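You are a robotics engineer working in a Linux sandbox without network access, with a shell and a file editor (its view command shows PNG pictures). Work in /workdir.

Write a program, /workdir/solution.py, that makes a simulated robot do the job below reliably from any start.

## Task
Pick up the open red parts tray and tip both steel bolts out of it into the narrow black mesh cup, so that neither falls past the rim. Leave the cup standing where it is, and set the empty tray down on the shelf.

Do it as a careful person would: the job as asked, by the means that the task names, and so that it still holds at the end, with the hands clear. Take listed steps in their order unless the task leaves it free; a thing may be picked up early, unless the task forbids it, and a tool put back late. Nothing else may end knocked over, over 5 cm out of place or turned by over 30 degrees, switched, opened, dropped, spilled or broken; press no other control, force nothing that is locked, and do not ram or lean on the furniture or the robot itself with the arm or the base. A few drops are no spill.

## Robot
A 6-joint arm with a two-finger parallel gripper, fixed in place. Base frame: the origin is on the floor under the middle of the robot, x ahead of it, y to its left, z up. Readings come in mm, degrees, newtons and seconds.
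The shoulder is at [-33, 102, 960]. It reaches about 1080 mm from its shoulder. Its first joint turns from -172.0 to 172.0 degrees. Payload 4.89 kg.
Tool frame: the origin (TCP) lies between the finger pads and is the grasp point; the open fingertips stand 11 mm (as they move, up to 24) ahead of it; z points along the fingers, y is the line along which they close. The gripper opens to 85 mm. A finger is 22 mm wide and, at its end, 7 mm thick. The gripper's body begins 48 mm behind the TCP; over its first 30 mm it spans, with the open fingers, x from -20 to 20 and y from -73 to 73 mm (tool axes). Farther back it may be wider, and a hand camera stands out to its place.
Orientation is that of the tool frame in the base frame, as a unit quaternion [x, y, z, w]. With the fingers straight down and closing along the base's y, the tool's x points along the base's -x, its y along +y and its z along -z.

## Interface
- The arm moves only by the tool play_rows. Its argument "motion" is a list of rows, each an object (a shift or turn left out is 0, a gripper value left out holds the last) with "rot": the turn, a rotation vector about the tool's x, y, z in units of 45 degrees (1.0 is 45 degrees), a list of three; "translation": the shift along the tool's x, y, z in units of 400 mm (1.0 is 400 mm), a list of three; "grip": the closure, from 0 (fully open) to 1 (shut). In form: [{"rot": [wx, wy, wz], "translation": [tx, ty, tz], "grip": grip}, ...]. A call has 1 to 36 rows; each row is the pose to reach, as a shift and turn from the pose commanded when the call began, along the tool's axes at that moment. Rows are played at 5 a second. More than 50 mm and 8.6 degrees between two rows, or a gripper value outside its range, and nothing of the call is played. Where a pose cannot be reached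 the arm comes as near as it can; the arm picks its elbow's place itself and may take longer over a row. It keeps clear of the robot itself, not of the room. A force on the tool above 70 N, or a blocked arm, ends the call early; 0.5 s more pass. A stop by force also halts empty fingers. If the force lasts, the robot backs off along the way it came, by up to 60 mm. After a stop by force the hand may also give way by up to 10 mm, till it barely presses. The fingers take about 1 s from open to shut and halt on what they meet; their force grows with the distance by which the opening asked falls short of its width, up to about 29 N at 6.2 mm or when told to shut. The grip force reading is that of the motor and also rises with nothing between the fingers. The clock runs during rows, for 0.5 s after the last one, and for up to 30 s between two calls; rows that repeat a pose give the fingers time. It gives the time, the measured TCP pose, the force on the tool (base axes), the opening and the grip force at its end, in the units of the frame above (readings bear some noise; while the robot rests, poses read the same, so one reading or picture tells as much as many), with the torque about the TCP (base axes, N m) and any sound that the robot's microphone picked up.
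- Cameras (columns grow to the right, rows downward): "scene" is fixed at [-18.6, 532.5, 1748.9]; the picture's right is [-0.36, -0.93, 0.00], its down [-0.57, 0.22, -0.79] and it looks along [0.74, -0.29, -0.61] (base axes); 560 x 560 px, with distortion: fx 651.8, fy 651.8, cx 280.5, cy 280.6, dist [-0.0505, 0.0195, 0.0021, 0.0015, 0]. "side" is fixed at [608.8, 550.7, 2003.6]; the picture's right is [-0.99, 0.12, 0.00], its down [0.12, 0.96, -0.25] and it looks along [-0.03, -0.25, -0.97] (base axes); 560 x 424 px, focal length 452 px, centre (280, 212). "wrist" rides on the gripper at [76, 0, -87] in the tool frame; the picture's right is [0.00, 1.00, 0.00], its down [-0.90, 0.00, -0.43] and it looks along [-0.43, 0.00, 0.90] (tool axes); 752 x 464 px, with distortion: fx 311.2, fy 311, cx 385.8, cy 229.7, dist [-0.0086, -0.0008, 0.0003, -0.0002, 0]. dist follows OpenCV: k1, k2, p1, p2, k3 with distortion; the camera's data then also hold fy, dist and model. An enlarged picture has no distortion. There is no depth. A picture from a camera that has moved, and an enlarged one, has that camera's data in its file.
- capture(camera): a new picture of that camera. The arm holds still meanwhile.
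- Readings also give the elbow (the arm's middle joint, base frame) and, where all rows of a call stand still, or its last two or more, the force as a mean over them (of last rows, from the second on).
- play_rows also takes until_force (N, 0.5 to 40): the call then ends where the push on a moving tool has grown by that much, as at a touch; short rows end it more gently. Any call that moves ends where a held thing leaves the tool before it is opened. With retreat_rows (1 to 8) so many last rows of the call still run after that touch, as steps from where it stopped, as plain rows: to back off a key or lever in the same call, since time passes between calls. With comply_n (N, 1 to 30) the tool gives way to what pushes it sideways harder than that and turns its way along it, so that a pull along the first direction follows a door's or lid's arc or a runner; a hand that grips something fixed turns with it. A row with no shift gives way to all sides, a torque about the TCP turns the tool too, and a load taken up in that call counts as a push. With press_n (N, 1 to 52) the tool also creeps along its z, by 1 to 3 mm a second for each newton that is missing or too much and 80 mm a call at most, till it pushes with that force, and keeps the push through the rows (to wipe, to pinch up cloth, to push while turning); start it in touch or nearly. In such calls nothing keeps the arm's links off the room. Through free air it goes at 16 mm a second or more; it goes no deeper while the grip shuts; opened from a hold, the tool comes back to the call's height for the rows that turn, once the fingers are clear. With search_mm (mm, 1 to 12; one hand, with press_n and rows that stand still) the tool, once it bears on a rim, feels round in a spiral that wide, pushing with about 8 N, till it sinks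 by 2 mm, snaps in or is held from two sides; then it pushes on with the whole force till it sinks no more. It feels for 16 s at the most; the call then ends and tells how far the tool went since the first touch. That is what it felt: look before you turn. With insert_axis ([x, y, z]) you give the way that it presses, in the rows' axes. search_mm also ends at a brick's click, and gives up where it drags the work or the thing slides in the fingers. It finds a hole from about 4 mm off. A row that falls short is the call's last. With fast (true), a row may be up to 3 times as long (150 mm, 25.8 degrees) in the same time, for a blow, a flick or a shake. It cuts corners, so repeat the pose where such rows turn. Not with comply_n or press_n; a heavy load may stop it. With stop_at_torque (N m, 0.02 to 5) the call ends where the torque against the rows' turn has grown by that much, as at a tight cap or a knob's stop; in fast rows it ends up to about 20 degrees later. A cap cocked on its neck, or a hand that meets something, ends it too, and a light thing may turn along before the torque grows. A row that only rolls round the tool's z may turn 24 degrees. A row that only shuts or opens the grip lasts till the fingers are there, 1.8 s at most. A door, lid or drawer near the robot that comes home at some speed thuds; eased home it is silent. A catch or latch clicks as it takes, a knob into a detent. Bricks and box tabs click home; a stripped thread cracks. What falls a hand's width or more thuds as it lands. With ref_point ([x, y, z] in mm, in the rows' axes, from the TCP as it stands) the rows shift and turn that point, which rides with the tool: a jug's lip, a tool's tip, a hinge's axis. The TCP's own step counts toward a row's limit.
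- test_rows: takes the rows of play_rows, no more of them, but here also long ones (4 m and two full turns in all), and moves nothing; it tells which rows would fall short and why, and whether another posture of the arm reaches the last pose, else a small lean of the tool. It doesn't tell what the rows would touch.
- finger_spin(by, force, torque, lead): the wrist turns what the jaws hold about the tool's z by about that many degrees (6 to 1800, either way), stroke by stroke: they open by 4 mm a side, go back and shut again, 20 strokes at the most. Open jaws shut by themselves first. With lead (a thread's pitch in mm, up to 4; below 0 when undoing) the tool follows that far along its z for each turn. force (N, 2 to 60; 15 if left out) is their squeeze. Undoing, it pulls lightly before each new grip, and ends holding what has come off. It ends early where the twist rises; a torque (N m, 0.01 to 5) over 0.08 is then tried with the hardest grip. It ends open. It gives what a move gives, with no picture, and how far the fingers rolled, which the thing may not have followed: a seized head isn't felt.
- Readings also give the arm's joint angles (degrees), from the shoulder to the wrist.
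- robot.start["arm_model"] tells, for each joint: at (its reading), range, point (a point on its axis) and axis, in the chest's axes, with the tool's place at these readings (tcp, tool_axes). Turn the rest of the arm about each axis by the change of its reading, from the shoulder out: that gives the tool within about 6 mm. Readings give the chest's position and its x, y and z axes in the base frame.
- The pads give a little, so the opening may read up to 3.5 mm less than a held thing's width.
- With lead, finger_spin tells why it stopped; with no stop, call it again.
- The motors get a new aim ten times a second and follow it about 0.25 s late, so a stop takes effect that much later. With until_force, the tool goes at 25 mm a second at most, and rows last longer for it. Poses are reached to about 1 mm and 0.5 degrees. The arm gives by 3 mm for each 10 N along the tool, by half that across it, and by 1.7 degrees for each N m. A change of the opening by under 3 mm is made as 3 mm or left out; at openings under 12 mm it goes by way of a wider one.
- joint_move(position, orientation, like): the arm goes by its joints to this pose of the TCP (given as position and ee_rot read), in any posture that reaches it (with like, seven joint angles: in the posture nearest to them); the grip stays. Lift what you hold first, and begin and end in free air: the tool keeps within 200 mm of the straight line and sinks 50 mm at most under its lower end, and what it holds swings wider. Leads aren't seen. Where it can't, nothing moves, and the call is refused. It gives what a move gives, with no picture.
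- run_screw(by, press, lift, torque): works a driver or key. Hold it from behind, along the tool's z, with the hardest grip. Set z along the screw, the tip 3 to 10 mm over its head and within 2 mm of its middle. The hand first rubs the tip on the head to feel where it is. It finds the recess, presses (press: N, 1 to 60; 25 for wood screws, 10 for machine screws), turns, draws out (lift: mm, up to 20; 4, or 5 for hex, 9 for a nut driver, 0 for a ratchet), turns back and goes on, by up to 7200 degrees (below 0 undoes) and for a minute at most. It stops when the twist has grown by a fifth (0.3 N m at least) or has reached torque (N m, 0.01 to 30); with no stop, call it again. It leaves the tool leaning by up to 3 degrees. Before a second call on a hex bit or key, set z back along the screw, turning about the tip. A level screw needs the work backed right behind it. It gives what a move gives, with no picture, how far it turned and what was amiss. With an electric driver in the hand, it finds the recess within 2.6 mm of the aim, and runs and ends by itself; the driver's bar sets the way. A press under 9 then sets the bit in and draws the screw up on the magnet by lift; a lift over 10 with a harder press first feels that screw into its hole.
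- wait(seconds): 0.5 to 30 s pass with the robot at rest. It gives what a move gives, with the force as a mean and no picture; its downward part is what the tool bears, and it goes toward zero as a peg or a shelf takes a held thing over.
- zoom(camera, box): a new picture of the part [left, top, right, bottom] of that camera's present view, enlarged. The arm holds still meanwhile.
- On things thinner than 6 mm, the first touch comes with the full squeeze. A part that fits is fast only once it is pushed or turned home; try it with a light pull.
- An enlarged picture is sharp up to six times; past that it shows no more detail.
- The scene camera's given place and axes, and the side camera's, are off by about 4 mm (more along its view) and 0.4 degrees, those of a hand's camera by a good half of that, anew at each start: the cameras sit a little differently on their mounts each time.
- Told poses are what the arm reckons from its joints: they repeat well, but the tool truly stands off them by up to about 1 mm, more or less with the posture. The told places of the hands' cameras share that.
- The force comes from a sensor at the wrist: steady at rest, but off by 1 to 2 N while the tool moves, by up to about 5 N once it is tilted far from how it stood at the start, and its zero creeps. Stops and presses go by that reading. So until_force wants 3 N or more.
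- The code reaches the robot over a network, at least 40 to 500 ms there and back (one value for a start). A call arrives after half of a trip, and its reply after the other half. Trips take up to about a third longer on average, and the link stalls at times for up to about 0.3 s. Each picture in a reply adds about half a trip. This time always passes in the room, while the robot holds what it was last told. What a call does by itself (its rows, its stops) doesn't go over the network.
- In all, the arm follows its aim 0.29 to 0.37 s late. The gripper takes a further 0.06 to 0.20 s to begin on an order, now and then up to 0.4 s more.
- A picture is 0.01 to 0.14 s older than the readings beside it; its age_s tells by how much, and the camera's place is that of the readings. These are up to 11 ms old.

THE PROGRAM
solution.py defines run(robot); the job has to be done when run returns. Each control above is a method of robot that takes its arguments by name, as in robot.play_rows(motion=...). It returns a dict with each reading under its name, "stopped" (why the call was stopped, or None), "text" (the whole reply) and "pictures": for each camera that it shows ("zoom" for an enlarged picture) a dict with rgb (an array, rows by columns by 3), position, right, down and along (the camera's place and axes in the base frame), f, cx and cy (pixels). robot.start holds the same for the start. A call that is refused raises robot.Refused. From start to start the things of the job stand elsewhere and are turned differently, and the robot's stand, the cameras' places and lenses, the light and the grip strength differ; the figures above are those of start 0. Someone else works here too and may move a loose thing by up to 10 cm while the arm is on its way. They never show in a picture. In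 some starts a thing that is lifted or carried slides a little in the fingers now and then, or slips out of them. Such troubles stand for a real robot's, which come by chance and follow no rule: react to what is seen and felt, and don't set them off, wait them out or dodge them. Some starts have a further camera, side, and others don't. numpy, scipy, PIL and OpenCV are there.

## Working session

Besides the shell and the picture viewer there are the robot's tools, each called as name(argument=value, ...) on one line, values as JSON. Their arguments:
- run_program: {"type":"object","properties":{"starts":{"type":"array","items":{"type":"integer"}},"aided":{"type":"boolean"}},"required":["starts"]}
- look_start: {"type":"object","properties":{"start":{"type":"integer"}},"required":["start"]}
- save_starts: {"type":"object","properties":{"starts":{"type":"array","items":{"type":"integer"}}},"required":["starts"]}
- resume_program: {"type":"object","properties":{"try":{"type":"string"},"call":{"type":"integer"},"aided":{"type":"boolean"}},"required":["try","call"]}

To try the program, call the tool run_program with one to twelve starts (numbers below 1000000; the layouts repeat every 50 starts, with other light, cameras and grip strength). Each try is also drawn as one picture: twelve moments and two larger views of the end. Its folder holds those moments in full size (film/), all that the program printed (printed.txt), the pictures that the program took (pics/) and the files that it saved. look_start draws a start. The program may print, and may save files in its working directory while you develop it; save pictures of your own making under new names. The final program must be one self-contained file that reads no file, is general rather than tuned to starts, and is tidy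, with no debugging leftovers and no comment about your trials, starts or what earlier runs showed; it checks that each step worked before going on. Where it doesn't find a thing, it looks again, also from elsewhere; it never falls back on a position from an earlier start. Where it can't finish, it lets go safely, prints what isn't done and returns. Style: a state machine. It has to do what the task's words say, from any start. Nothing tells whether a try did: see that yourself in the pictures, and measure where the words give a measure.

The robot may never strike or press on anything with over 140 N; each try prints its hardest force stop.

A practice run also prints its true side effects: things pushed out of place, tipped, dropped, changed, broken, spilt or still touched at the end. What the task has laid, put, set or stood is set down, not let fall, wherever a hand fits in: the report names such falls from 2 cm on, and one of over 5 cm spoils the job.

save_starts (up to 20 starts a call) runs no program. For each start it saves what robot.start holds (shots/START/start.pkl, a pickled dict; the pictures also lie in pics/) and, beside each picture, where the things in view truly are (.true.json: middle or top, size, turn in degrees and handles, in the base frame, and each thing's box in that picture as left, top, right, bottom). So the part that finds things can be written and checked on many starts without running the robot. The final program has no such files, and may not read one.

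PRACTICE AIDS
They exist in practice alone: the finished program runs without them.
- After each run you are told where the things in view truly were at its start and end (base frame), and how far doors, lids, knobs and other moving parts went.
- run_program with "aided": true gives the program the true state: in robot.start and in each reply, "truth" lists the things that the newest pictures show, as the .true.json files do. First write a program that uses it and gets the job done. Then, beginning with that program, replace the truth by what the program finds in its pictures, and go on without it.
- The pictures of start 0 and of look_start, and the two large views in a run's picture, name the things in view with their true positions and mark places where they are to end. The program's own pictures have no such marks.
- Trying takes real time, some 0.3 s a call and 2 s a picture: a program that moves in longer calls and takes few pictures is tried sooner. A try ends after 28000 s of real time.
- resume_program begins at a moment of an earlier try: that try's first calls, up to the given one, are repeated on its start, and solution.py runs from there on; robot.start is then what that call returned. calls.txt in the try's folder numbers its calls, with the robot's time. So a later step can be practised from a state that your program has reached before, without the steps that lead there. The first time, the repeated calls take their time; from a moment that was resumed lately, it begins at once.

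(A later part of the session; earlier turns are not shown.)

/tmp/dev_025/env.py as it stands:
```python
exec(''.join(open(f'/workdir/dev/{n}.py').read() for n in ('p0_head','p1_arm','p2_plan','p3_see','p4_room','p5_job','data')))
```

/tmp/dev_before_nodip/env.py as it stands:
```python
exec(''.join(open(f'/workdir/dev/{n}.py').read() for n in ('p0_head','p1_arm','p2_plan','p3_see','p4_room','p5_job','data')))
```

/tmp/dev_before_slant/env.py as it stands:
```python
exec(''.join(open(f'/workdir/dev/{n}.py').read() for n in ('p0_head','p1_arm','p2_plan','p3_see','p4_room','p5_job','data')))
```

run_program(starts=[23,73,123,70,75,77,80,74])

```text
start 23: the program ran to its end; ended at 98 s after 52 calls; force stops 0; side effects: none; picture: runs/028_start23/film.png
truly, at the start (base frame, mm): red parts tray middle [531.0, 459.0, 944.0], turned -42.0 degrees; pen pot middle [675.0, 437.0, 967.0], turned 42.0 degrees; medium hex bolt middle [532.0, 460.0, 929.0], turned -45.0 degrees; short hex bolt middle [552.0, 433.0, 929.0], turned 132.0 degrees
truly, at the end (base frame, mm): red parts tray middle [531.0, 459.0, 944.0], turned -42.0 degrees; pen pot middle [673.0, 442.0, 967.0], turned 42.0 degrees; medium hex bolt middle [668.0, 449.0, 929.0], turned -21.0 degrees; short hex bolt middle [690.0, 438.0, 929.0], turned 130.0 degrees; rivet set box middle [566.0, 643.0, 1018.0], turned -45.0 degrees; short hammer middle [423.0, 553.0, 935.0], turned -45.0 degrees; bit case snap lid middle [459.0, 650.0, 969.0], turned to -0.0 degrees (shut 0.0, open 100.0); red bit case middle [460.0, 652.0, 941.0], turned -45.0 degrees; hand wheel middle [523.0, 255.0, 835.0], turned to 0.0 degrees (shut 0.0, open 360.0); long measuring tape middle [318.0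, 679.0, 950.0], turned 35.0 degrees
truly, parts that move: bit case snap lid turns from 0 (shut) to 100 (open) degrees: -0 at the start, -0 to -0 on the way, -0 at the end; hand wheel turns from 0 (shut) to 360 (open) degrees: 0 at the start, 0 to 0 on the way, 0 at the end
plan 0.4 -1 1 s45 push[0. 0. 0.] b180 at[56.2  7. ] z[ 0.   0.8 -0.6] cam0.8
Done: the bolts lie in the standing cup and the tray stands empty on the shelf.

start 73: the program ran to its end; ended at 169 s after 75 calls; force stops 0; side effects: none; picture: runs/028_start73/film.png
truly, at the start (base frame, mm): red parts tray middle [531.0, 459.0, 944.0], turned -42.0 degrees; pen pot middle [675.0, 436.0, 967.0], turned 42.0 degrees; medium hex bolt middle [532.0, 460.0, 929.0], turned -45.0 degrees; short hex bolt middle [552.0, 433.0, 929.0], turned 132.0 degrees
truly, at the end (base frame, mm): red parts tray middle [531.0, 459.0, 944.0], turned -42.0 degrees; pen pot middle [746.0, 394.0, 967.0], turned 41.0 degrees; medium hex bolt middle [760.0, 390.0, 929.0], turned 168.0 degrees; short hex bolt middle [729.0, 386.0, 929.0], turned 21.0 degrees; rivet set box middle [567.0, 642.0, 1018.0], turned -45.0 degrees; short hammer middle [423.0, 553.0, 935.0], turned -45.0 degrees; bit case snap lid middle [459.0, 650.0, 969.0], turned to -0.0 degrees (shut 0.0, open 100.0); red bit case middle [461.0, 652.0, 941.0], turned -45.0 degrees; hand wheel middle [523.0, 255.0, 835.0], turned to 0.0 degrees (shut 0.0, open 360.0); long measuring tape middle [318.0, 679.0, 950.0], turned 35.0 degrees
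truly, parts that move: bit case snap lid turns from 0 (shut) to 100 (open) degrees: -0 at the start, -0 to -0 on the way, -0 at the end; hand wheel turns from 0 (shut) to 360 (open) degrees: 0 at the start, 0 to 0 on the way, 0 at the end
plan 0.4 -1 1 s45 push[0. 0. 0.] b180 at[56.2  7. ] z[ 0.   0.8 -0.6] cam0.8
the tray or the cup has been moved; next: release
plan 0.5 -1 1 s45 push[14.6  0.6  0. ] b180 at[56.2  7. ] z[ 0.   0.8 -0.6] cam0.8
Done: the bolts lie in the standing cup and the tray stands empty on the shelf.

start 123: the program ran to its end; ended at 132 s after 53 calls; force stops 0; side effects: none; picture: runs/028_start123/film.png
truly, at the start (base frame, mm): red parts tray middle [531.0, 459.0, 944.0], turned -42.0 degrees; pen pot middle [675.0, 437.0, 967.0], turned 42.0 degrees; medium hex bolt middle [532.0, 460.0, 929.0], turned -45.0 degrees; short hex bolt middle [552.0, 433.0, 929.0], turned 132.0 degrees
truly, at the end (base frame, mm): red parts tray middle [531.0, 459.0, 944.0], turned -42.0 degrees; pen pot middle [670.0, 435.0, 967.0], turned 42.0 degrees; medium hex bolt middle [670.0, 409.0, 947.0], turned -63.0 degrees; short hex bolt middle [675.0, 427.0, 945.0], turned 47.0 degrees; rivet set box middle [566.0, 643.0, 1018.0], turned -45.0 degrees; short hammer middle [423.0, 553.0, 935.0], turned -45.0 degrees; bit case snap lid middle [459.0, 650.0, 969.0], turned to -0.0 degrees (shut 0.0, open 100.0); red bit case middle [460.0, 652.0, 941.0], turned -45.0 degrees; hand wheel middle [523.0, 255.0, 835.0], turned to 0.0 degrees (shut 0.0, open 360.0); long measuring tape middle [318.0, 679.0, 950.0], turned 35.0 degrees
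truly, parts that move: bit case snap lid turns from 0 (shut) to 100 (open) degrees: -0 at the start, -0 to -0 on the way, -0 at the end; hand wheel turns from 0 (shut) to 360 (open) degrees: 0 at the start, 0 to 0 on the way, 0 at the end
plan 0.4 -1 1 s45 push[0. 0. 0.] b180 at[56.2  7. ] z[ 0.   0.8 -0.6] cam0.8
the tray is empty but two bolts are not seen in the cup; next: give_up
Not finished: the tray is empty but two bolts are not seen in the cup; the result is not confirmed.

start 70: the program ran to its end; ended at 113 s after 57 calls; force stops 0; side effects: none; picture: runs/028_start70/film.png
truly, at the start (base frame, mm): red parts tray middle [694.0, 404.0, 944.0], turned 27.0 degrees; pen pot middle [853.0, 304.0, 967.0], turned 92.0 degrees; medium hex bolt middle [693.0, 405.0, 929.0], turned 24.0 degrees; short hex bolt middle [725.0, 415.0, 929.0], turned -159.0 degrees
truly, at the end (base frame, mm): red parts tray middle [693.0, 404.0, 944.0], turned 27.0 degrees; pen pot middle [852.0, 303.0, 967.0], turned 92.0 degrees; medium hex bolt middle [864.0, 294.0, 929.0], turned 123.0 degrees; short hex bolt middle [861.0, 310.0, 929.0], turned -68.0 degrees; rivet set box middle [602.0, 607.0, 1018.0], turned -45.0 degrees; bit case snap lid middle [494.0, 615.0, 969.0], turned to -0.0 degrees (shut 0.0, open 100.0); short hammer middle [458.0, 518.0, 935.0], turned -45.0 degrees; hand wheel middle [559.0, 219.0, 835.0], turned to 0.0 degrees (shut 0.0, open 360.0); red bit case middle [496.0, 617.0, 941.0], turned -45.0 degrees
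truly, parts that move: bit case snap lid turns from 0 (shut) to 100 (open) degrees: -0 at the start, -0 to -0 on the way, -0 at the end; hand wheel turns from 0 (shut) to 360 (open) degrees: 0 at the start, 0 to 0 on the way, 0 at the end
plan 1.0 1 1 s45 push[11.9  0.   0. ] b190 at[-56.2   7. ] z[ 0.   0.8 -0.6] cam0.8
Done: the bolts lie in the standing cup and the tray stands empty on the shelf.

start 75: the program ran to its end; ended at 118 s after 50 calls; force stops 0; side effects: none; picture: runs/028_start75/film.png
truly, at the start (base frame, mm): red parts tray middle [664.0, 466.0, 944.0], turned -82.0 degrees; pen pot middle [747.0, 353.0, 967.0], turned 51.0 degrees; medium hex bolt middle [665.0, 466.0, 929.0], turned -85.0 degrees; short hex bolt middle [663.0, 433.0, 929.0], turned 92.0 degrees
truly, at the end (base frame, mm): red parts tray middle [655.0, 466.0, 944.0], turned -83.0 degrees; pen pot middle [747.0, 351.0, 967.0], turned 54.0 degrees; medium hex bolt middle [740.0, 347.0, 929.0], turned 123.0 degrees; short hex bolt middle [750.0, 362.0, 929.0], turned 98.0 degrees; rivet set box middle [672.0, 678.0, 1018.0], turned -45.0 degrees; short hammer middle [529.0, 588.0, 935.0], turned -45.0 degrees; bit case snap lid middle [565.0, 686.0, 969.0], turned to -0.0 degrees (shut 0.0, open 100.0); hand wheel middle [629.0, 290.0, 835.0], turned to 0.0 degrees (shut 0.0, open 360.0); red bit case middle [566.0, 687.0, 941.0], turned -45.0 degrees; long measuring tape middle [424.0, 715.0, 950.0], turned 35.0 degrees
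truly, parts that move: bit case snap lid turns from 0 (shut) to 100 (open) degrees: -0 at the start, -0 to -0 on the way, -0 at the end; hand wheel turns from 0 (shut) to 360 (open) degrees: 0 at the start, 0 to 0 on the way, 0 at the end
plan 0.8 -1 -1 s50 push[0. 0. 0.] b260 at[56.2  2. ] z[-0.  -0.8 -0.6] cam0.8
the tray has slipped in the fingers; next: retrace
Done: the bolts lie in the standing cup and the tray stands empty on the shelf.

start 77: the program ran to its end; ended at 149 s after 57 calls; force stops 0; side effects: none; picture: runs/028_start77/film.png
truly, at the start (base frame, mm): red parts tray middle [699.0, 352.0, 944.0], turned 93.0 degrees; pen pot middle [962.0, 309.0, 967.0], turned 39.0 degrees; medium hex bolt middle [698.0, 352.0, 929.0], turned 90.0 degrees; short hex bolt middle [703.0, 385.0, 929.0], turned -93.0 degrees
truly, at the end (base frame, mm): red parts tray middle [698.0, 352.0, 944.0], turned 93.0 degrees; pen pot middle [957.0, 306.0, 967.0], turned 44.0 degrees; medium hex bolt middle [949.0, 310.0, 929.0], turned -168.0 degrees; short hex bolt middle [967.0, 303.0, 936.0], turned 87.0 degrees; rivet set box middle [673.0, 607.0, 1018.0], turned -45.0 degrees; hand wheel middle [629.0, 219.0, 835.0], turned to 0.0 degrees (shut 0.0, open 360.0); short hammer middle [529.0, 518.0, 935.0], turned -45.0 degrees; bit case snap lid middle [565.0, 615.0, 969.0], turned to -0.0 degrees (shut 0.0, open 100.0); red bit case middle [566.0, 617.0, 941.0], turned -45.0 degrees
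truly, parts that move: bit case snap lid turns from 0 (shut) to 100 (open) degrees: -0 at the start, -0 to -0 on the way, -0 at the end; hand wheel turns from 0 (shut) to 360 (open) degrees: 0 at the start, 0 to 0 on the way, 0 at the end
plan 4.3 -1 -1 s83 push[0. 0. 0.] b150 at[56.2  2. ] z[-0.  -0.8 -0.6] cam0.8
Done: the bolts lie in the standing cup and the tray stands empty on the shelf.

start 80: the program ran to its end; ended at 117 s after 59 calls; force stops 0; side effects: none; picture: runs/028_start80/film.png
truly, at the start (base frame, mm): red parts tray middle [783.0, 437.0, 944.0], turned 24.0 degrees; pen pot middle [957.0, 333.0, 967.0], turned -43.0 degrees; medium hex bolt middle [782.0, 438.0, 929.0], turned 21.0 degrees; short hex bolt middle [815.0, 445.0, 929.0], turned -163.0 degrees
truly, at the end (base frame, mm): red parts tray middle [783.0, 437.0, 944.0], turned 23.0 degrees; pen pot middle [944.0, 325.0, 967.0], turned -41.0 degrees; medium hex bolt middle [947.0, 330.0, 929.0], turned 141.0 degrees; short hex bolt middle [934.0, 344.0, 946.0], turned -27.0 degrees; rivet set box middle [672.0, 678.0, 1018.0], turned -45.0 degrees; hand wheel middle [629.0, 290.0, 835.0], turned to 0.0 degrees (shut 0.0, open 360.0); bit case snap lid middle [565.0, 686.0, 969.0], turned to -0.0 degrees (shut 0.0, open 100.0); short hammer middle [529.0, 588.0, 935.0], turned -45.0 degrees; red bit case middle [566.0, 687.0, 941.0], turned -45.0 degrees
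truly, parts that move: bit case snap lid turns from 0 (shut) to 100 (open) degrees: -0 at the start, -0 to -0 on the way, -0 at the end; hand wheel turns from 0 (shut) to 360 (open) degrees: 0 at the start, 0 to 0 on the way, 0 at the end
plan 1.4 1 1 s45 push[0. 0. 0.] b220 at[-56.2   7. ] z[ 0.   0.8 -0.6] cam0.8
Done: the bolts lie in the standing cup and the tray stands empty on the shelf.

start 74: the program ran to its end; ended at 115 s after 58 calls; force stops 0; side effects: none; picture: runs/028_start74/film.png
truly, at the start (base frame, mm): red parts tray middle [734.0, 507.0, 944.0], turned 3.0 degrees; pen pot middle [860.0, 384.0, 967.0], turned 38.0 degrees; medium hex bolt middle [734.0, 508.0, 929.0], turned 0.0 degrees; short hex bolt middle [767.0, 503.0, 929.0], turned 176.0 degrees
truly, at the end (base frame, mm): red parts tray middle [732.0, 506.0, 944.0], turned 3.0 degrees; pen pot middle [858.0, 383.0, 967.0], turned 38.0 degrees; medium hex bolt middle [856.0, 389.0, 929.0], turned -71.0 degrees; short hex bolt middle [872.0, 391.0, 936.0], turned 36.0 degrees; rivet set box middle [637.0, 713.0, 1018.0], turned -45.0 degrees; bit case snap lid middle [530.0, 721.0, 969.0], turned to -0.0 degrees (shut 0.0, open 100.0); short hammer middle [494.0, 624.0, 935.0], turned -45.0 degrees; hand wheel middle [594.0, 326.0, 835.0], turned to 0.0 degrees (shut 0.0, open 360.0); red bit case middle [531.0, 723.0, 941.0], turned -45.0 degrees
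truly, parts that move: bit case snap lid turns from 0 (shut) to 100 (open) degrees: -0 at the start, -0 to -0 on the way, -0 at the end; hand wheel turns from 0 (shut) to 360 (open) degrees: 0 at the start, 0 to 0 on the way, 0 at the end
plan 1.2 1 1 s45 push[0. 0. 0.] b270 at[-56.2   7. ] z[ 0.   0.8 -0.6] cam0.8
Done: the bolts lie in the standing cup and the tray stands empty on the shelf.
```

```bash
cd /workdir; ls; cat build.sh; wc -l dev/p*.py solution.py; grep -n "TWO_BOLTS\|SOME_BOLT" dev/*.py
```

```text
build.sh
dev
pics
runs
shots
solution.py
start0
#!/bin/sh
cd /workdir; cat dev/p0_head.py dev/p1_arm.py dev/p2_plan.py dev/p3_see.py dev/p4_room.py dev/p5_job.py $([ "$1" = probe ] && echo dev/probe.py) > solution.py; python3 -c "import solution"; rm -rf __pycache__
   109 dev/p0_head.py
   112 dev/p1_arm.py
   264 dev/p2_plan.py
   250 dev/p3_see.py
    85 dev/p4_room.py
   442 dev/p5_job.py
    26 dev/plandbg.py
    21 dev/planrand.py
    18 dev/plantest.py
    76 dev/poursim.py
    49 dev/probe.py
  1311 solution.py
  2763 total
dev/p5_job.py:77:SOME_BOLT, TWO_BOLTS = 125, 470
dev/p5_job.py:418:        filled = steel_in_cup(view, self.cup) > TWO_BOLTS
dev/p5_job.py:423:        if steel_in_tray(view, self.tray) > SOME_BOLT:
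```

```bash
cd /workdir; cat dev/p5_job.py
```

```text
# ---------------------------------------------------------------- the hand

AJAR, SHUT = 0.74, 1.0


def gripper_parts(width):
    """Convex parts, in the tool's frame, that cover the gripper as its own camera sees it."""
    pad = width / 2
    parts = (([-11, 11], [(pad, 22), (pad + 7, 22), (pad, -18), (pad + 11, -18)]),
             ([-13, 13], [(pad + 3, -8), (pad + 14, -8), (pad + 3, -62), (pad + 20, -62)]),
             ([-14, 14], [(pad + 8, -20), (pad + 27, -20), (62, -62), (20, -62)]),
             ([-19, 19], [(0, -54), (52, -54), (0, -70), (52, -70)]))
    return [np.array([(x, side * y, z) for x in depths for y, z in outline])
            for side in (-1, 1) for depths, outline in parts]


class Hand:
    """The robot's controls and its newest readings."""

    def __init__(self, robot):
        self.robot = robot
        self.mounts = {camera: np.zeros(6) for camera in MOUNT_ERROR}
        self.fixed_cameras = [name for name in ("scene", "side") if name in robot.start["pictures"]]
        self.first_views = [View(name, robot.start["pictures"][name], self.mounts)
                            for name in self.fixed_cameras]
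        self.note(robot.start)
        eye = np.array(robot.start["pictures"]["wrist"]["position"])
        self.camera = (eye - self.pose[:3, 3]) @ self.pose[:3, :3]

    def note(self, reply):
        self.pose = frame(Rotation.from_quat(reply["ee_rot"]).as_matrix(), reply["position"])
        self.width, self.stopped = reply["width"], reply.get("stopped")

    @property
    def pinches_wall(self):
        return 1.2 < self.width < 5.5

    def move(self, poses, step=20, angle=6, grip=None, **options):
        """Go through these tool poses, so many mm and degrees a row. Tells whether it arrived."""
        path = subdivide([self.pose, *poses], step, angle)
        for first in range(0, len(path), 34):
            part = path[first:first + 34]
            changes = [difference(self.pose, pose) for pose in part + 2 * part[-1:]]
            rows = [{"translation": list(change[:3] / 400), "rot": list(change[3:] / 45)}
                    | ({} if grip is None else {"grip": grip}) for change in changes]
            self.note(self.robot.play_rows(motion=rows, **options))
            if self.stopped or norm(difference(self.pose, part[-1])) > 8:
                return False
        return True

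    def set_grip(self, grip):
        self.note(self.robot.play_rows(motion=[{"grip": grip}] * 3))

    def wait(self, seconds):
        self.note(self.robot.wait(seconds=seconds))

    def look(self, camera="wrist", box=None):
        """A new picture: the whole view, or this box of it enlarged."""
        if box is None:
            picture = self.robot.capture(camera=camera)["pictures"][camera]
        else:
            picture = self.robot.zoom(camera=camera, box=box)["pictures"]["zoom"]
        view = View(camera, picture, self.mounts)
        for part in gripper_parts(self.width) if camera == "wrist" else ():
            view.hide(place(self.pose, part), 5)
        return view


# ---------------------------------------------------------------- the job

LOOKOUT_SWINGS = (10, -25, 35, -60, 20, -10)
LOOKOUT_JOINTS = (-8, 65, 87, 90, 0)

# Seen from above, in mm2: the least that shows of a bolt, and more than one bolt can show.
SOME_BOLT, TWO_BOLTS = 125, 470


def standing(values):
    """The pose of a tray that stands at x, y and z with a heading."""
    return frame(turn(2, values[3]), values[:3])


class State(Enum):
    FIND, OVERVIEW, SURVEY, PLAN, APPROACH, GRASP, LIFT, CARRY, AIM, POUR = range(10)
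    RETRACE, SET_DOWN, RELEASE, INSPECT, GIVE_UP, DONE = range(10, 16)


class Job:
    """A state machine. Each state is the method of its name, and gives the next state."""

    MOST_VISITS = {State.FIND: 7, State.SURVEY: 12, State.PLAN: 12}

    def __init__(self, robot):
        self.hand, self.arm = Hand(robot), Arm(robot.start)
        self.visits = Counter()
        self.focus = self.room = self.cup = self.tray = None
        self.views = self.chosen = self.grip = self.tilts = self.way_back = None
        self.barred = []
        self.holding = False
        self.trouble = "the job was not begun"

    def run(self):
        state = State.FIND
        while state is not State.DONE:
            self.visits[state] += 1
            if self.visits[state] > self.MOST_VISITS.get(state, np.inf):
                state = State.GIVE_UP
            try:
                state = getattr(self, state.name.lower())()
            except (self.hand.robot.Refused, ValueError) as error:
                state = self.fail(f"{state.name.lower()} could not go on ({error})",
                                  State.DONE if state is State.GIVE_UP else State.GIVE_UP)

    def fail(self, trouble, state):
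        print(f"{trouble}; next: {state.name.lower()}")
        self.trouble = trouble
        return state

    # ------------------------------------------------------------ helpers

    @property
    def planner(self):
        return Planner(self.arm, self.room, self.cup)

    def travel(self, pose):
        return self.hand.move(self.planner.route(self.hand.pose, pose), 40, 8, grip=AJAR)

    def look_from(self, eye, target, flipped=False):
        self.travel(self.planner.vantage(eye, target, self.hand.camera, flipped))
        return self.hand.look()

    @property
    def held_tray(self):
        return self.hand.pose @ np.linalg.inv(self.grip)

    @property
    def has_tipped(self):
        return self.visits[State.POUR] > 0

    def move_tray(self, trays, step=20, angle=6, **options):
        """Take the held tray through these poses. Tells whether it arrived, still held.

        The hand leans to make up for a slide only where the arm has the room for it.
        """
        leaning = trays @ self.grip
        as_planned = frame((trays @ self.chosen.grasp.tool)[:, :3, :3], leaning[:, :3, 3])
        sag = lowest(trays) - lowest(as_planned @ np.linalg.inv(self.grip))
        as_planned = shifted(as_planned, sag[:, None] * UP)
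        cost, planned_cost = self.planner.tool_cost(np.array([leaning, as_planned]))
        tools = leaning if cost < planned_cost + 10 else as_planned
        return self.hand.move(tools, step, angle, **options) and self.hand.pinches_wall

    def remember(self, trays, rise=0):
        """Add to the way back as much of a path as the tray has come, raised by so much."""
        reached = norm((trays - self.held_tray)[:, :3, 3]).argmin()
        self.way_back += list(shifted(trays, rise * UP)[:reached + 1])

    def fit_both(self, views, tray, reaches, calibrate):
        """Fit the tray, the cup and the shelf's height. Gives how well the outlines agree."""
        values, counts = fit_outlines(
            views, lambda values: {"red": place(standing(values), TRAY), "dark": CUP + values[[4, 5, 2]]},
            np.r_[tray[:3, 3], heading(tray), self.cup[:2]], np.full(6, 30.0), reaches, calibrate)
        self.tray, self.cup = standing(values), values[[4, 5, 2]]
        return counts

    def locate(self, views, levels):
        """Find the tray and the cup. Tells whether most pictures, and the last, bear it out."""
        cup, cup_found = guess_cup(views, levels)
        tray, tray_found = guess_tray(views, cup[2]) if cup_found > 0.3 else (None, 0)
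        if tray_found < 0.3:
            return False
        fits = []
        for flip in (0, 180):
            self.cup = cup
            counts = self.fit_both(views, tray @ frame(turn(2, flip), [0, 0, 0]), (12, 6, 3), False)
            fits.append((counts["red"][:, 0].sum(), self.tray, self.cup))
        _, tray, self.cup = max(fits, key=lambda fit: fit[0])
        counts = self.fit_both(views, tray, (6, 3, 3), len(views) > 1)
        verdicts = [agrees(count, 0.6 if len(views) > 1 else 0.4) for count in counts.values()]
        return all(verdict[-1] and verdict.mean() > 0.6 for verdict in verdicts)

    def refit_tray(self, view):
        """Correct the standing tray's pose from a picture. Tells whether it is still about there."""
        change = track(view, "red", lambda change: place(self.tray @ standing(change), TRAY),
                       [2, 2, 0.3, 2], 12)
        if change is not None:
            self.tray = self.tray @ standing(change)
        return change is not None

    def refit_cup(self, view):
        """Correct the cup's place from a picture. Tells whether it is still about there."""
        shift = track(view, "dark", lambda shift: CUP + self.cup + shift, [6, 6, 0.3], 18, part=0.5)
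        if shift is not None and norm(shift) > 3:
            self.cup = self.cup + shift
        return shift is not None

    def refit_grip(self, view):
        """Find how the tray now sits in the fingers. Tells whether the hold is still sound."""
        held = np.linalg.inv(self.grip)
        slide = track(view, "red", lambda slide: place(self.hand.pose @ nudge(slide) @ held, TRAY),
                      [8, 1, 8, 1, 10, 1], 20)
        if slide is None:
            return False
        self.grip = np.linalg.inv(nudge(slide) @ held)
        view.hide(place(self.held_tray, TRAY), 4)
        drift = difference(self.chosen.grasp.tool, self.grip)
        return self.grip[2, 3] < GRIP_HEIGHT + 15 and norm(drift[3:]) < 22

    def cup_in_place(self, view):
        """Check on the cup in a wrist picture, else with the fixed cameras. Follows it if it has gone."""
        views = []
        for camera in ["wrist"] + self.hand.fixed_cameras:
            views.append(self.hand.look(camera) if views else view)
            if self.refit_cup(views[-1]):
                return True
        for other in views:
            cup, score = guess_cup([other], [self.cup[2]])
            if score > 0.55 and 20 < norm(cup - self.cup) < 160:
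                self.cup = cup
                return False
        hidden = find_edges(view, "dark", CUP + self.cup, 3).in_sight < 40
        return hidden or self.visits[State.PLAN] > 3

    def hindrance(self):
        """Look at the held tray and the cup. Tells what stands in the way of the pour, if anything."""
        view = self.hand.look()
        if not self.refit_grip(view):
            return "the tray has slipped in the fingers"
        if not self.cup_in_place(view):
            return "the cup has been moved"
        tilts = [tilt for tilt in self.tilts if tilt <= max(MAIN_TILT, self.tilts[1])]
        cost, _ = self.planner.pour_cost(self.grip, self.chosen.corner, [self.chosen.bearing], tilts)
        return "there is no room to tip further" if cost[0] >= UNSAFE else None

    # ------------------------------------------------------------ states

    def find(self):
        """Spot the cup roughly: with the fixed cameras, then with the hand swung about the base."""
        cameras = self.hand.fixed_cameras
        if self.visits[State.FIND] > 1:
            cameras = ["wrist"] + cameras
            joints = [LOOKOUT_SWINGS[self.visits[State.FIND] - 2], *LOOKOUT_JOINTS]
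            if self.room:
                self.travel(self.arm.pose(joints))
            else:
                way = np.linspace(self.arm.solve(self.hand.pose)[0], joints, 20)
                self.hand.move(self.arm.pose(way), 40, 8, grip=AJAR)
            if self.hand.stopped:
                return self.fail("the arm met something as it went to look around", State.GIVE_UP)
        for camera in cameras:
            view = self.hand.look(camera)
            cup, score = guess_cup([view], np.arange(500, 1220, 35))
            if score > 0.55:
                tray, score = guess_tray([view], cup[2])
                near = score > 0.6 and norm(tray[:3, 3] - cup) < 600
                self.cup, self.focus = cup, (cup + tray[:3, 3]) / 2 if near else cup
                return State.OVERVIEW
        return self.fail("the cup is not in sight", State.FIND)

    def overview(self):
        """From well back, find the tray, the cup and the lie of the shelf."""
        outward = self.focus * [1, 1, 0] / norm(self.focus[:2])
        depth = self.focus @ outward
        self.room = Room(self.focus[2], outward, depth - 130, depth + 40, self.focus)
        view = self.look_from(self.focus - 260 * outward + 470 * UP, self.focus)
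        if not self.locate([view], self.focus[2] + np.arange(-120, 121, 10)):
            return self.fail("the tray and the cup are not both in sight", State.FIND)
        room = find_shelf([view], np.array([self.tray[:3, 3], self.cup]))
        if not room:
            return self.fail("the shelf's edges are not in sight", State.FIND)
        self.room = room
        return State.SURVEY

    def survey(self):
        """Measure the things, the shelf and its clutter from several sides."""
        room = self.room
        low, high = np.sort(np.array([self.tray[:3, 3], self.cup]) @ room.along)
        middle, depth = (low + high) / 2, (room.front + room.wall) / 2
        views = []
        for at, back, height, toward, flipped in (
                (high + 170, 230, 430, middle + 30, False), (middle, 430, 380, middle, False),
                (low - 250, 250, 430, low, False), (low - 170, 30, 470, low - 50, True),
                (high, 30, 450, middle + 30, True), (middle - 40, 110, 450, middle - 20, True)):
            views.append(self.look_from([at, depth - back, room.level + height] @ room.axes,
                                        [toward, depth, room.level + 30] @ room.axes, flipped))
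        if not self.locate(views, room.level + np.arange(-32, 33, 8)):
            again = State.SURVEY if self.visits[State.SURVEY] % 2 else State.FIND
            return self.fail("the pictures do not agree on the tray and the cup", again)
        room = find_shelf(views[::-1], np.array([self.tray[:3, 3], self.cup]))
        if not room:
            return self.fail("the shelf's edges are not in sight", State.FIND)
        room.fill(find_clutter(views, room, [place(self.tray, TRAY), CUP + self.cup]))
        if not self.views:
            things = {"red": place(self.tray, TRAY), "dark": CUP + self.cup}
            for view in self.hand.first_views:
                fit_outlines([view], lambda _: things, np.zeros(0), np.zeros(0), (24, 12, 6), True)
        self.room, self.views = room, views
        return State.INSPECT if self.has_tipped else State.PLAN

    def plan(self):
        """Choose the wall to pinch, the corner to pour from and the way to the cup."""
        self.chosen = self.planner.plan(self.tray)
        if not self.chosen:
            return self.fail("no safe way to pour was found", State.SURVEY)
        self.grip = self.chosen.grasp.tool
        self.tilts = POUR_TILTS if self.has_tipped else POUR_TILTS[:-1]
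        return State.APPROACH

    def approach(self):
        """Come down over the tray's wall, making sure that the things have not been moved."""
        if not self.travel(shifted(self.tray @ self.grip, (HOVER + 50) * UP)):
            return self.fail("the way to the tray was blocked", State.SURVEY)
        for height in (HOVER - 20, 0):
            self.views.append(self.hand.look())
            if not (self.refit_tray(self.views[-1]) and self.cup_in_place(self.views[-1])):
                return self.fail("the tray or the cup has been moved", State.RELEASE)
            if not self.hand.move([shifted(self.tray @ self.grip, height * UP)], 10, until_force=6):
                return self.fail("the hand met something over the tray", State.RELEASE)
        self.views.append(self.hand.look())
        if not self.refit_tray(self.views[-1]):
            return self.fail("the tray has been moved", State.RELEASE)
        if not self.has_tipped:
            self.fit_both(self.views, self.tray, (5, 3, 2), True)
        return State.GRASP

    def grasp(self):
        """Pinch the tray's wall."""
        self.hand.set_grip(SHUT)
        if not self.hand.pinches_wall:
            return self.fail("the fingers did not close on the tray's wall", State.RELEASE)
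        self.holding = True
        return State.LIFT

    def lift(self):
        """Raise the tray a little and see that it has come along."""
        self.way_back = [self.tray, self.chosen.carry[0]]
        if not self.move_tray(self.chosen.carry[:1], 8):
            return self.fail("the tray slipped as it was lifted", State.SET_DOWN)
        hindrance = self.hindrance()
        return self.fail(hindrance, State.SET_DOWN) if hindrance else State.CARRY

    def carry(self):
        """Take the tray over the cup, tipping it far enough to gather the bolts in a corner."""
        for part in np.split(self.chosen.carry[1:], [RISE_POSES]):
            arrived = self.move_tray(part)
            self.remember(part)
            if not arrived:
                return self.fail("the tray slipped or met something on the way", State.RETRACE)
        return State.AIM

    def aim(self):
        """Before each stage of the pour, see how the tray is held and where the cup stands."""
        hindrance = self.hindrance()
        return self.fail(hindrance, State.RETRACE) if hindrance else State.POUR

    def pour(self):
        """Tip the tray on slowly by one stage."""
        tilts = np.linspace(*self.tilts[:2], 6)
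        trays = self.planner.pour(self.grip, self.chosen.corner, [self.chosen.bearing], tilts)[0][0]
        arrived = self.hand.move(trays @ self.grip, 6, 2.6) and self.hand.pinches_wall
        self.remember(trays, np.interp(tilts, [ENTRY_TILT, 80], [2, 15])[:, None])
        if not arrived:
            return self.fail("the tray slipped or met something over the cup", State.RETRACE)
        self.tilts = self.tilts[1:]
        if len(self.tilts) > 1:
            return State.AIM
        self.hand.wait(1.0)
        return State.RETRACE

    def retrace(self):
        """Carry the tray back the way it came, until it is level and high over its place."""
        path, self.way_back = self.way_back[:RISE_POSES:-1], self.way_back[:RISE_POSES + 2]
        if path and self.hand.pinches_wall and not self.move_tray(np.array(path), 20, 7):
            return self.fail("the tray slipped or met something on the way back", State.SET_DOWN)
        return State.SET_DOWN

    def set_down(self):
        """Lower the tray until the shelf takes it. If it is stopped sooner, try another place."""
        if not self.hand.pinches_wall:
            return State.RELEASE
        view = self.hand.look()
        self.refit_grip(view)
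        self.cup_in_place(view)
        way = self.planner.way_down(self.chosen.grasp.tool, np.array(self.way_back[::-1]), self.barred)
        self.tray = way[-1]
        free_air = way[:-1][way[:-1, 2, 3] < self.held_tray[2, 3] + 10]
        if not len(free_air) or self.move_tray(free_air):
            self.move_tray(shifted(self.tray, -10 * UP)[None], 3, 3, until_force=4)
        if not self.hand.pinches_wall:
            return State.RELEASE
        doubt = 10 if self.refit_grip(self.hand.look()) else 10 + FIRST_LIFT
        height = lowest(self.held_tray) - self.room.level
        if height < doubt or len(self.barred) > 2:
            return State.RELEASE
        self.barred.append(self.tray[:3, 3])
        self.way_back = [self.tray, shifted(self.tray, (height + FIRST_LIFT) * UP)]
        self.hand.move([shifted(self.hand.pose, FIRST_LIFT * UP)], 10)
        return self.fail("the tray was stopped above the shelf", State.SET_DOWN)

    def release(self):
        """Open the fingers and take the hand up out of the tray."""
        set_down = self.holding and self.hand.pinches_wall
        self.hand.set_grip(AJAR)
        self.holding = False
        rise = max(self.room.level + GRIP_HEIGHT + HOVER - self.hand.pose[2, 3], 10)
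        self.hand.move([shifted(self.hand.pose, rise * UP)], 12)
        return State.INSPECT if set_down and self.has_tipped else State.SURVEY

    def inspect(self):
        """See from above that the tray stands empty and that the cup still stands."""
        back = 40 * self.room.inward
        view = self.look_from(self.cup - back + 400 * UP, self.cup + 30 * UP, True)
        if not self.refit_cup(view):
            return self.fail("the cup is not where it stood", State.SURVEY)
        view = self.hand.look(box=box_round(view, CUP + self.cup))
        filled = steel_in_cup(view, self.cup) > TWO_BOLTS
        view = self.look_from(self.tray[:3, 3] - back + 400 * UP, self.tray[:3, 3], True)
        if not self.refit_tray(view):
            return self.fail("the tray does not stand where it was set down", State.SURVEY)
        view = self.hand.look(box=box_round(view, place(self.tray, TRAY)))
        if steel_in_tray(view, self.tray) > SOME_BOLT:
            return self.fail("a bolt is still in the tray", State.PLAN)
        if not filled:
            return self.fail("the tray is empty but two bolts are not seen in the cup", State.GIVE_UP)
        print("Done: the bolts lie in the standing cup and the tray stands empty on the shelf.")
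        return State.DONE

    def give_up(self):
        """Say what is left undone, and put down what is held."""
        left = "the result is not confirmed" if self.has_tipped else "the bolts have not been poured"
        print(f"Not finished: {self.trouble}; {left}.")
        if self.holding:
            self.retrace()
            self.set_down()
            self.release()
        return State.DONE


def run(robot):
    Job(robot).run()
```

```bash
cd /workdir; cat dev/p4_room.py; cat /tmp/z.py; cat /tmp/sum.py
```

```text
def shelf_lines(views, things, angle):
    """A score, and the places of the shelf's front edge and the wall, if they face this way.

    The edge shows as a step up in brightness, the wall as a dark crease where the hue changes.
    """
    inward, sideways, _ = turn(2, angle).T
    depths = things @ inward
    places = np.arange(depths.min() - 330, depths.max() + 330, 2)
    middle = things.mean(0) - depths.mean() * inward
    points = middle + places[:, None, None] * inward + np.arange(-400, 401, 16)[:, None] * sideways
    edge = crease = 0
    for view in views:
        pixels = view.project(points)
        light, blue = (np.log(sample(view.rgb[..., k], pixels) + 1) for k in (0, 2))
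        bare = sample(view.clear * (view.red + view.dark < 0.8), pixels) > 0.99

        def typical(values, usable):
            ordered = np.sort(np.where(usable, values, np.inf), 1)
            count = usable.sum(1)
            return np.where(count >= 16, ordered[np.arange(len(count)), count * 2 // 5], 0)

        def across(values, by):
            return np.roll(values, -by, 0) - np.roll(values, by, 0)

        edge += typical(across(light, 2), np.roll(bare, -2, 0))
        dip = np.minimum(np.roll(light, 8, 0), np.roll(light, -8, 0)) - light
        crease += typical(dip + abs(across(light - blue, 2)), np.roll(bare, 8, 0) & np.roll(bare, -8, 0))
    edge[(places > depths.min() - 5) | (places < places[8])] = 0
    crease[(places < depths.max() + 32) | (places > places[-9])] = 0
    peaks = (edge == ndimage.maximum_filter1d(edge, 7)) & (edge >= min(0.06 * len(views), edge.max()))
    score = np.sqrt(np.minimum(edge.max(), 0.2 * len(views)) * crease.max()) / len(views)
    return score, angle, places[peaks][-1], places[crease.argmax()]


def find_shelf(views, things):
    """The shelf on which these things stand, without its clutter, or None."""
    middle = things.mean(0)
    facing = np.degrees(np.arctan2(middle[1], middle[0]))
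    angle = max(shelf_lines(views[:1], things, facing + k) for k in np.arange(-80, 80, 1.5))[1]
    score, angle, front, wall = max(shelf_lines(views, things, angle + k) for k in np.arange(-3, 3.1, 0.3))
    return Room(middle[2], turn(2, angle)[:, 0], front, wall, middle) if score > 0.04 else None


def find_clutter(views, room, known):
    """The cells that look taken in every picture that shows them, apart from the known things."""
    cells = room.cells()
    taken, free = np.zeros(room.shape), np.zeros(room.shape, bool)
    for view in views:
        _, green, blue = np.moveaxis(view.rgb, -1, 0)
        hue = (green - blue) / (green + blue)
        vivid = hue > np.percentile(hue[view.clear > 0], 80) + 0.15
        solid = np.uint8((view.red > 0.4) | (view.dark > 0.65) | vivid)
        solid = cv2.morphologyEx(solid, cv2.MORPH_CLOSE, np.ones((7, 7)))
        pixels = view.project(cells)
        seen, looks_solid = sample(view.clear, pixels) > 0.99, sample(np.float32(solid), pixels) > 0.5
        for corners in known:
            covers = sample(view.outline(corners, 2), pixels) > 0.5
            seen &= ~covers | (view.scale(cells) > view.scale(corners.mean(0)))
            looks_solid &= ~covers
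        taken += seen & looks_solid
        free |= seen & ~looks_solid
    clutter = (taken >= 3) & ~free & (cells @ room.inward > room.front - 10)
    labels, _ = ndimage.label(clutter, np.ones((3, 3, 3)))
    return clutter & (np.bincount(labels.ravel())[labels] >= 25)


def box_round(view, corners):
    """The box for an enlarged picture of a thing."""
    pixels, size = view.project(corners), view.red.shape[::-1]
    return [int(value) for value in np.clip([pixels.min(0) - 8, pixels.max(0) + 8], 0, size).ravel()]


def steel_in_tray(view, tray):
    """The area in mm2 over the tray's floor that is not red."""
    grid = np.array(list(itertools.product(np.arange(-50, 51), np.arange(-36, 37), [10])))
    return (sample(view.red, view.project(place(tray, grid))) < 0.5).sum()


def steel_in_cup(view, cup):
    """The area in mm2 over the cup's floor that is clearly lighter than the floor."""
    grid = np.array(list(itertools.product(np.arange(-33, 34), np.arange(-33, 34), [6])))
    light = sample(view.rgb[..., 0], view.project(cup + grid[norm(grid[:, :2]) < 33]))
    return (light > 1.35 * np.percentile(light, 35)).sum()
exec(open('/tmp/ov.py').read())
ims=[]
for r in sys.argv[1:]:
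    S=load(r); Z=[s for s in S if s[1]=='zoom']; im=Z[-2][2]['pictures']['zoom']['rgb'][...,::-1]; im=cv2.resize(im,(400,400)); cv2.putText(im,r,(3,14),0,.5,(255,255,0)); ims.append(im)
grid(ims,min(4,len(ims)))
import sys,re,glob
for f in sorted(glob.glob(f'/workdir/runs/{sys.argv[1]}*/log.txt')):
    o=f.split('/')[-2][9:]+': '
    for l in open(f):
        w=l.split()
        if w[0]=='refit_grip':
            d=[float(x) for x in re.findall(r'-?\d+\.\d*',l[l.rindex('['):])]; o+=f"g{'' if w[2]=='True' else '!'}({(d[0]**2+d[2]**2)**.5:.0f},{d[4]:.0f}) "
        elif w[0]=='refit_cup':
            c=[float(x) for x in re.findall(r'-?\d+\.\d*',l[l.rindex('['):])]; m=((c[0]-p[0])**2+(c[1]-p[1])**2)**.5; p=c
            o+=(w[1][:2].upper() if w[2]=='True' else w[1][:2])+(f'{m:.0f}' if m>.5 else '')+' '
        elif w[0]=='cup_in_place': o+='MOVED '
        elif w[0]=='heard': o+='*'
        elif w[0]=='stopped': o+='' if 'set_down' in l and 'force' in l else 'STOP '
        elif w[0]=='refit_tray': o+='' if w[2]=='True' else 'tray! '
        else:
            m=re.search(r'cup \[([^]]*)\]',l)
            if m: p=[float(x) for x in m.group(1).split()]
            o+={'approach':'| ','carry':'| ','retrace':'| ','survey':'S ','overview':'O ','release':'| '}.get(w[0],'')
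    print(o)
```

```bash
cd /workdir; cat /tmp/ov.py; python3 /tmp/z.py 028_start123 028_start73 028_start75 028_start70; python3 /tmp/sum.py 028; ls runs | tail -25; ls runs/028_start123
```

```text
exec(open('/workdir/dev/env.py').read())
def overlay(v,corners,look,reach=3):
    im=shown(v); e=find_edges(v,look,corners,reach)
    hull=cv2.convexHull(v.project(corners).round().astype(np.int32)); cv2.polylines(im,[hull],True,(255,255,0),1)
    err=e.errors(v,corners)
    for p,m in zip(e.pixels,err): cv2.circle(im,tuple(p.round().astype(int).tolist()),2,(0,255,0) if abs(m)<1+v.scale(corners.mean(0)) else (255,0,255),-1)
    cv2.putText(im,f"{(abs(err)<1+v.scale(corners.mean(0))).sum()} {len(err)} {e.in_sight}",(10,20),0,.6,(0,255,255),2)
    return im
def replay(r,k=0):
    S=load(r); job,V,occ,ok=resurvey(S,k)
    job.chosen=job.planner.plan(job.tray); job.grip=job.chosen.grasp.tool; job.views=V
    for s in [s for s in S if s[0]=='approach' and s[1]=='wrist'][:3]:
        v=view_of(s,job.hand.mounts); job.refit_tray(v); V.append(v)
    job.fit_both(V,job.tray,(5,3,2),True); return S,job
123: O S WR WR | g(2,0) WR | g(4,-4) WR g(6,-8) WR g(6,-8) WR g(6,-8) WR g(6,-8) WR4 g(6,-8) WR | g(6,-8) WR g(5,-8) | WR 
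23: O S WR WR | g(2,-0) WR | g(2,0) WR g(3,-0) WR g(3,-0) WR g(2,0) WR g(3,-0) WR5 g(3,-0) WR | g(1,-0) WR g(1,-0) | WR 
70: O S wr SC wr SC | g(2,-0) wr SC | g(3,-0) WR g(3,-1) WR g(3,-1) WR g(3,-1) WR *g(3,-0) WR g(3,-0) WR | g(2,-0) wr SC g(2,-0) | WR 
73: O S WR wr sc si MOVED | | S WR WR | g(2,-0) WR | g(1,-0) WR g(1,-0) WR g(1,-0) WR g(2,-0) WR g(1,-0) WR4 g(1,-0) WR | g(1,-1) WR g(1,-0) | WR 
74: O S wr SC wr SC | g(3,-0) wr SC | g(0,-0) WR g(0,-0) WR g(0,-1) WR g(1,-0) WR4 g(1,-1) WR g(1,-1) WR3 | g(3,0) wr SC7 g(2,0) | WR 
75: O S WR WR | g(2,-2) WR | g(1,-1) WR g(1,-1) WR g(1,-2) WR g(2,-0) WR g!(2,-0) | g(1,-2) WR3 g(2,-0) | WR 
77: O S WR WR | g(3,-0) WR | g(2,-0) wr SC g(4,-8) WR g(4,-10) WR g(4,-10) WR6 *g(4,-10) WR g(4,-10) WR | g(6,-15) WR11 g(7,-14) | WR 
80: O S wr SC wr SC | g(4,-0) wr SC | g(3,-0) wr SC g(3,-0) WR g(3,-1) WR g(3,-1) WR g(3,-1) WR11 g(3,-1) WR | g(3,-0) wr SC5 g(3,-0) | WR 
026_start862
026_start900
026_start912
026_start950
026_start962
027_start20
027_start21
027_start22
027_start23
027_start24
027_start25
027_start26
027_start27
027_start28
027_start29
027_start30
027_start31
028_start123
028_start23
028_start70
028_start73
028_start74
028_start75
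028_start77
028_start80
calls.txt
film
film.png
log.txt
pics
printed.txt
shots.pkl
solution.py
```

```bash
cd /workdir; cat dev/env.py; cat runs/028_start75/log.txt | tail -22; cat runs/028_start75/printed.txt; cat dev/probe.py
```

```text
exec(''.join(open(f'/workdir/dev/{n}.py').read() for n in ('p0_head','p1_arm','p2_plan','p3_see','p4_room','p5_job','data')))
aim t=73.8 w=3.2 ff=18.6 cup [747.  354.3 918.1] tray [665.8 467.8 918.1] 98.0
pour t=76.7 w=3.2 ff=18.8 cup [747.  354.3 918.1] tray [665.8 467.8 918.1] 98.0
   refit_grip wrist True [[65, 90]] [-0.7 -0.3 -0.4 -0.8 -1.5  0.2]
   refit_cup wrist True [[61, 63]] [747.  354.3 918.1]
aim t=76.7 w=3.2 ff=18.8 cup [747.  354.3 918.1] tray [665.8 467.8 918.1] 98.0
pour t=79.5 w=3.2 ff=18.7 cup [747.  354.3 918.1] tray [665.8 467.8 918.1] 98.0
   refit_grip wrist True [[67, 90]] [-0.8 -0.4 -1.6 -0.7 -0.4  0.3]
   refit_cup wrist True [[50, 51]] [747.  354.3 918.1]
aim t=79.5 w=3.2 ff=18.7 cup [747.  354.3 918.1] tray [665.8 467.8 918.1] 98.0
pour t=82.7 w=3.2 ff=18.2 cup [747.  354.3 918.1] tray [665.8 467.8 918.1] 98.0
   refit_grip wrist False [[47, 90]] [-0.8 -0.4 -1.6 -0.7 -0.4  0.3]
aim t=82.7 w=3.2 ff=18.2 cup [747.  354.3 918.1] tray [665.8 467.8 918.1] 98.0
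retrace t=89.3 w=3.2 ff=19.1 cup [747.  354.3 918.1] tray [665.8 467.8 918.1] 98.0
   refit_grip wrist True [[59, 84]] [-0.8  0.4 -1.  -0.9 -1.8  0.1]
   refit_cup wrist True [[68, 68]] [746.5 351.2 918.2]
stopped in set_down 95.7 stopped in row 12: the force on the tool changed by as much as was ask
   refit_grip wrist True [[62, 86]] [-2.   0.7 -0.4 -0.9 -0.5 -0.1]
set_down t=95.7 w=3.2 ff=18.7 cup [746.5 351.2 918.2] tray [665.8 467.8 918.1] 98.0
release t=100.3 w=22.0 ff=0.1 cup [746.5 351.2 918.2] tray [665.8 467.8 918.1] 98.0
   refit_cup wrist True [[97, 99]] [746.5 351.2 918.2]
   refit_tray wrist True [[124, 140]]
inspect t=117.2 w=22.0 ff=0.1 cup [746.5 351.2 918.2] tray [658.2 467.5 918.1] 97.2
plan 0.8 -1 -1 s50 push[0. 0. 0.] b260 at[56.2  2. ] z[-0.  -0.8 -0.6] cam0.8
the tray has slipped in the fingers; next: retrace
Done: the bolts lie in the standing cup and the tray stands empty on the shelf.


import pickle
LAST=[None]; _fit=fit_outlines; _gc=guess_cup
def fit_outlines(*a):
    out=_fit(*a); LAST[0]=[c[0].tolist() for c in out[1].values()]; return out
def guess_cup(*a):
    out=_gc(*a); LAST[0]=(a[0][0].camera,round(float(out[1]),2)); return out
class Probe:
    def __init__(s,robot):
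        s.robot=robot; s.start=robot.start; s.Refused=robot.Refused; s.shots=[('start','all',robot.start)]; s.rd=robot.start; s.tag=''; s.truth={}; s.lines=[]; s.note(robot.start)
    def note(s,r):
        if 'position' in r: s.rd=r
        for t in r.get('truth',[]):
            if t['name'] in('pen pot','red parts tray') or 'bolt' in t['name']: s.truth[t['name']]=t
        if r.get('heard'): s.lines.append(f"heard {r['heard']} in {s.tag} {s.rd['t']}")
        if r.get('stopped'): s.lines.append(f"stopped in {s.tag} {s.rd['t']} {r['stopped'][:70]}")
        return r
    def play_rows(s,**k): return s.note(s.robot.play_rows(**k))
    def wait(s,**k): return s.note(s.robot.wait(**k))
    def capture(s,camera): r=s.note(s.robot.capture(camera=camera)); s.shots.append((s.tag,camera,{**s.rd,**r})); return r
    def zoom(s,camera,box): r=s.note(s.robot.zoom(camera=camera,box=box)); s.shots.append((s.tag,'zoom',{**s.rd,**r})); return r
def run(robot):
    np.set_printoptions(suppress=True,precision=1,linewidth=200)
    p=Probe(robot); job=Job(p)
    def wrapstate(name):
        f=getattr(job,name)
        def g():
            p.tag=name; out=f(); l=f"{name} t={p.rd['t']} w={p.rd['width']} ff={p.rd['finger_force']}"
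            if job.cup is not None: l+=f" cup {job.cup}"
            if job.tray is not None: l+=f" tray {job.tray[:3,3]} {heading(job.tray):.1f}"
            if name=='survey' and job.room: l+=f" room {np.degrees(np.arctan2(*job.room.inward[1::-1])):.1f} {job.room.front:.0f} {job.room.wall:.0f} mount {job.hand.mounts['wrist']}"
            if name=='plan' and job.chosen: c=job.chosen; q=f"plan {c.cost:.1f} {c.corner.end} {c.corner.side} s{c.corner.slant} push{job.planner.pour(job.grip,c.corner,[c.bearing],[92.,105,121])[1][0]} b{c.bearing:.0f} at{c.grasp.tool[:2,3]} z{c.grasp.tool[:3,2]} cam{c.grasp.tool[2,0]:.1f}"; l+=' '+q; print(q)
            if p.truth and job.tray is not None:
                T=job.held_tray if job.holding else job.tray; t=p.truth['red parts tray']
                l+=f" | ERR tray {place(T,np.array([[0,0,26.2]]))[0]-t['centre']} cup {job.cup+49*UP-p.truth['pen pot']['centre']}"
            p.lines.append(l); return out
        setattr(job,name,g)
    for name in ('refit_tray','refit_cup','refit_grip','cup_in_place'):
        def w(f,name):
            def g(v):
                out=f(v); p.lines.append(f'   {name} {v.camera} {out} {LAST[0]}'+(f' {difference(job.chosen.grasp.tool,job.grip)}' if name=='refit_grip' else f' {job.cup}' if name=='refit_cup' else '')) if name!='cup_in_place' or not out else 0; return out
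            return g
        setattr(job,name,w(getattr(job,name),name))
    for st in State:
        if st is not State.DONE: wrapstate(st.name.lower())
    try: job.run()
    finally:
        open('log.txt','w').write('\n'.join(p.lines)+'\n'); pickle.dump(p.shots,open('shots.pkl','wb'))
```

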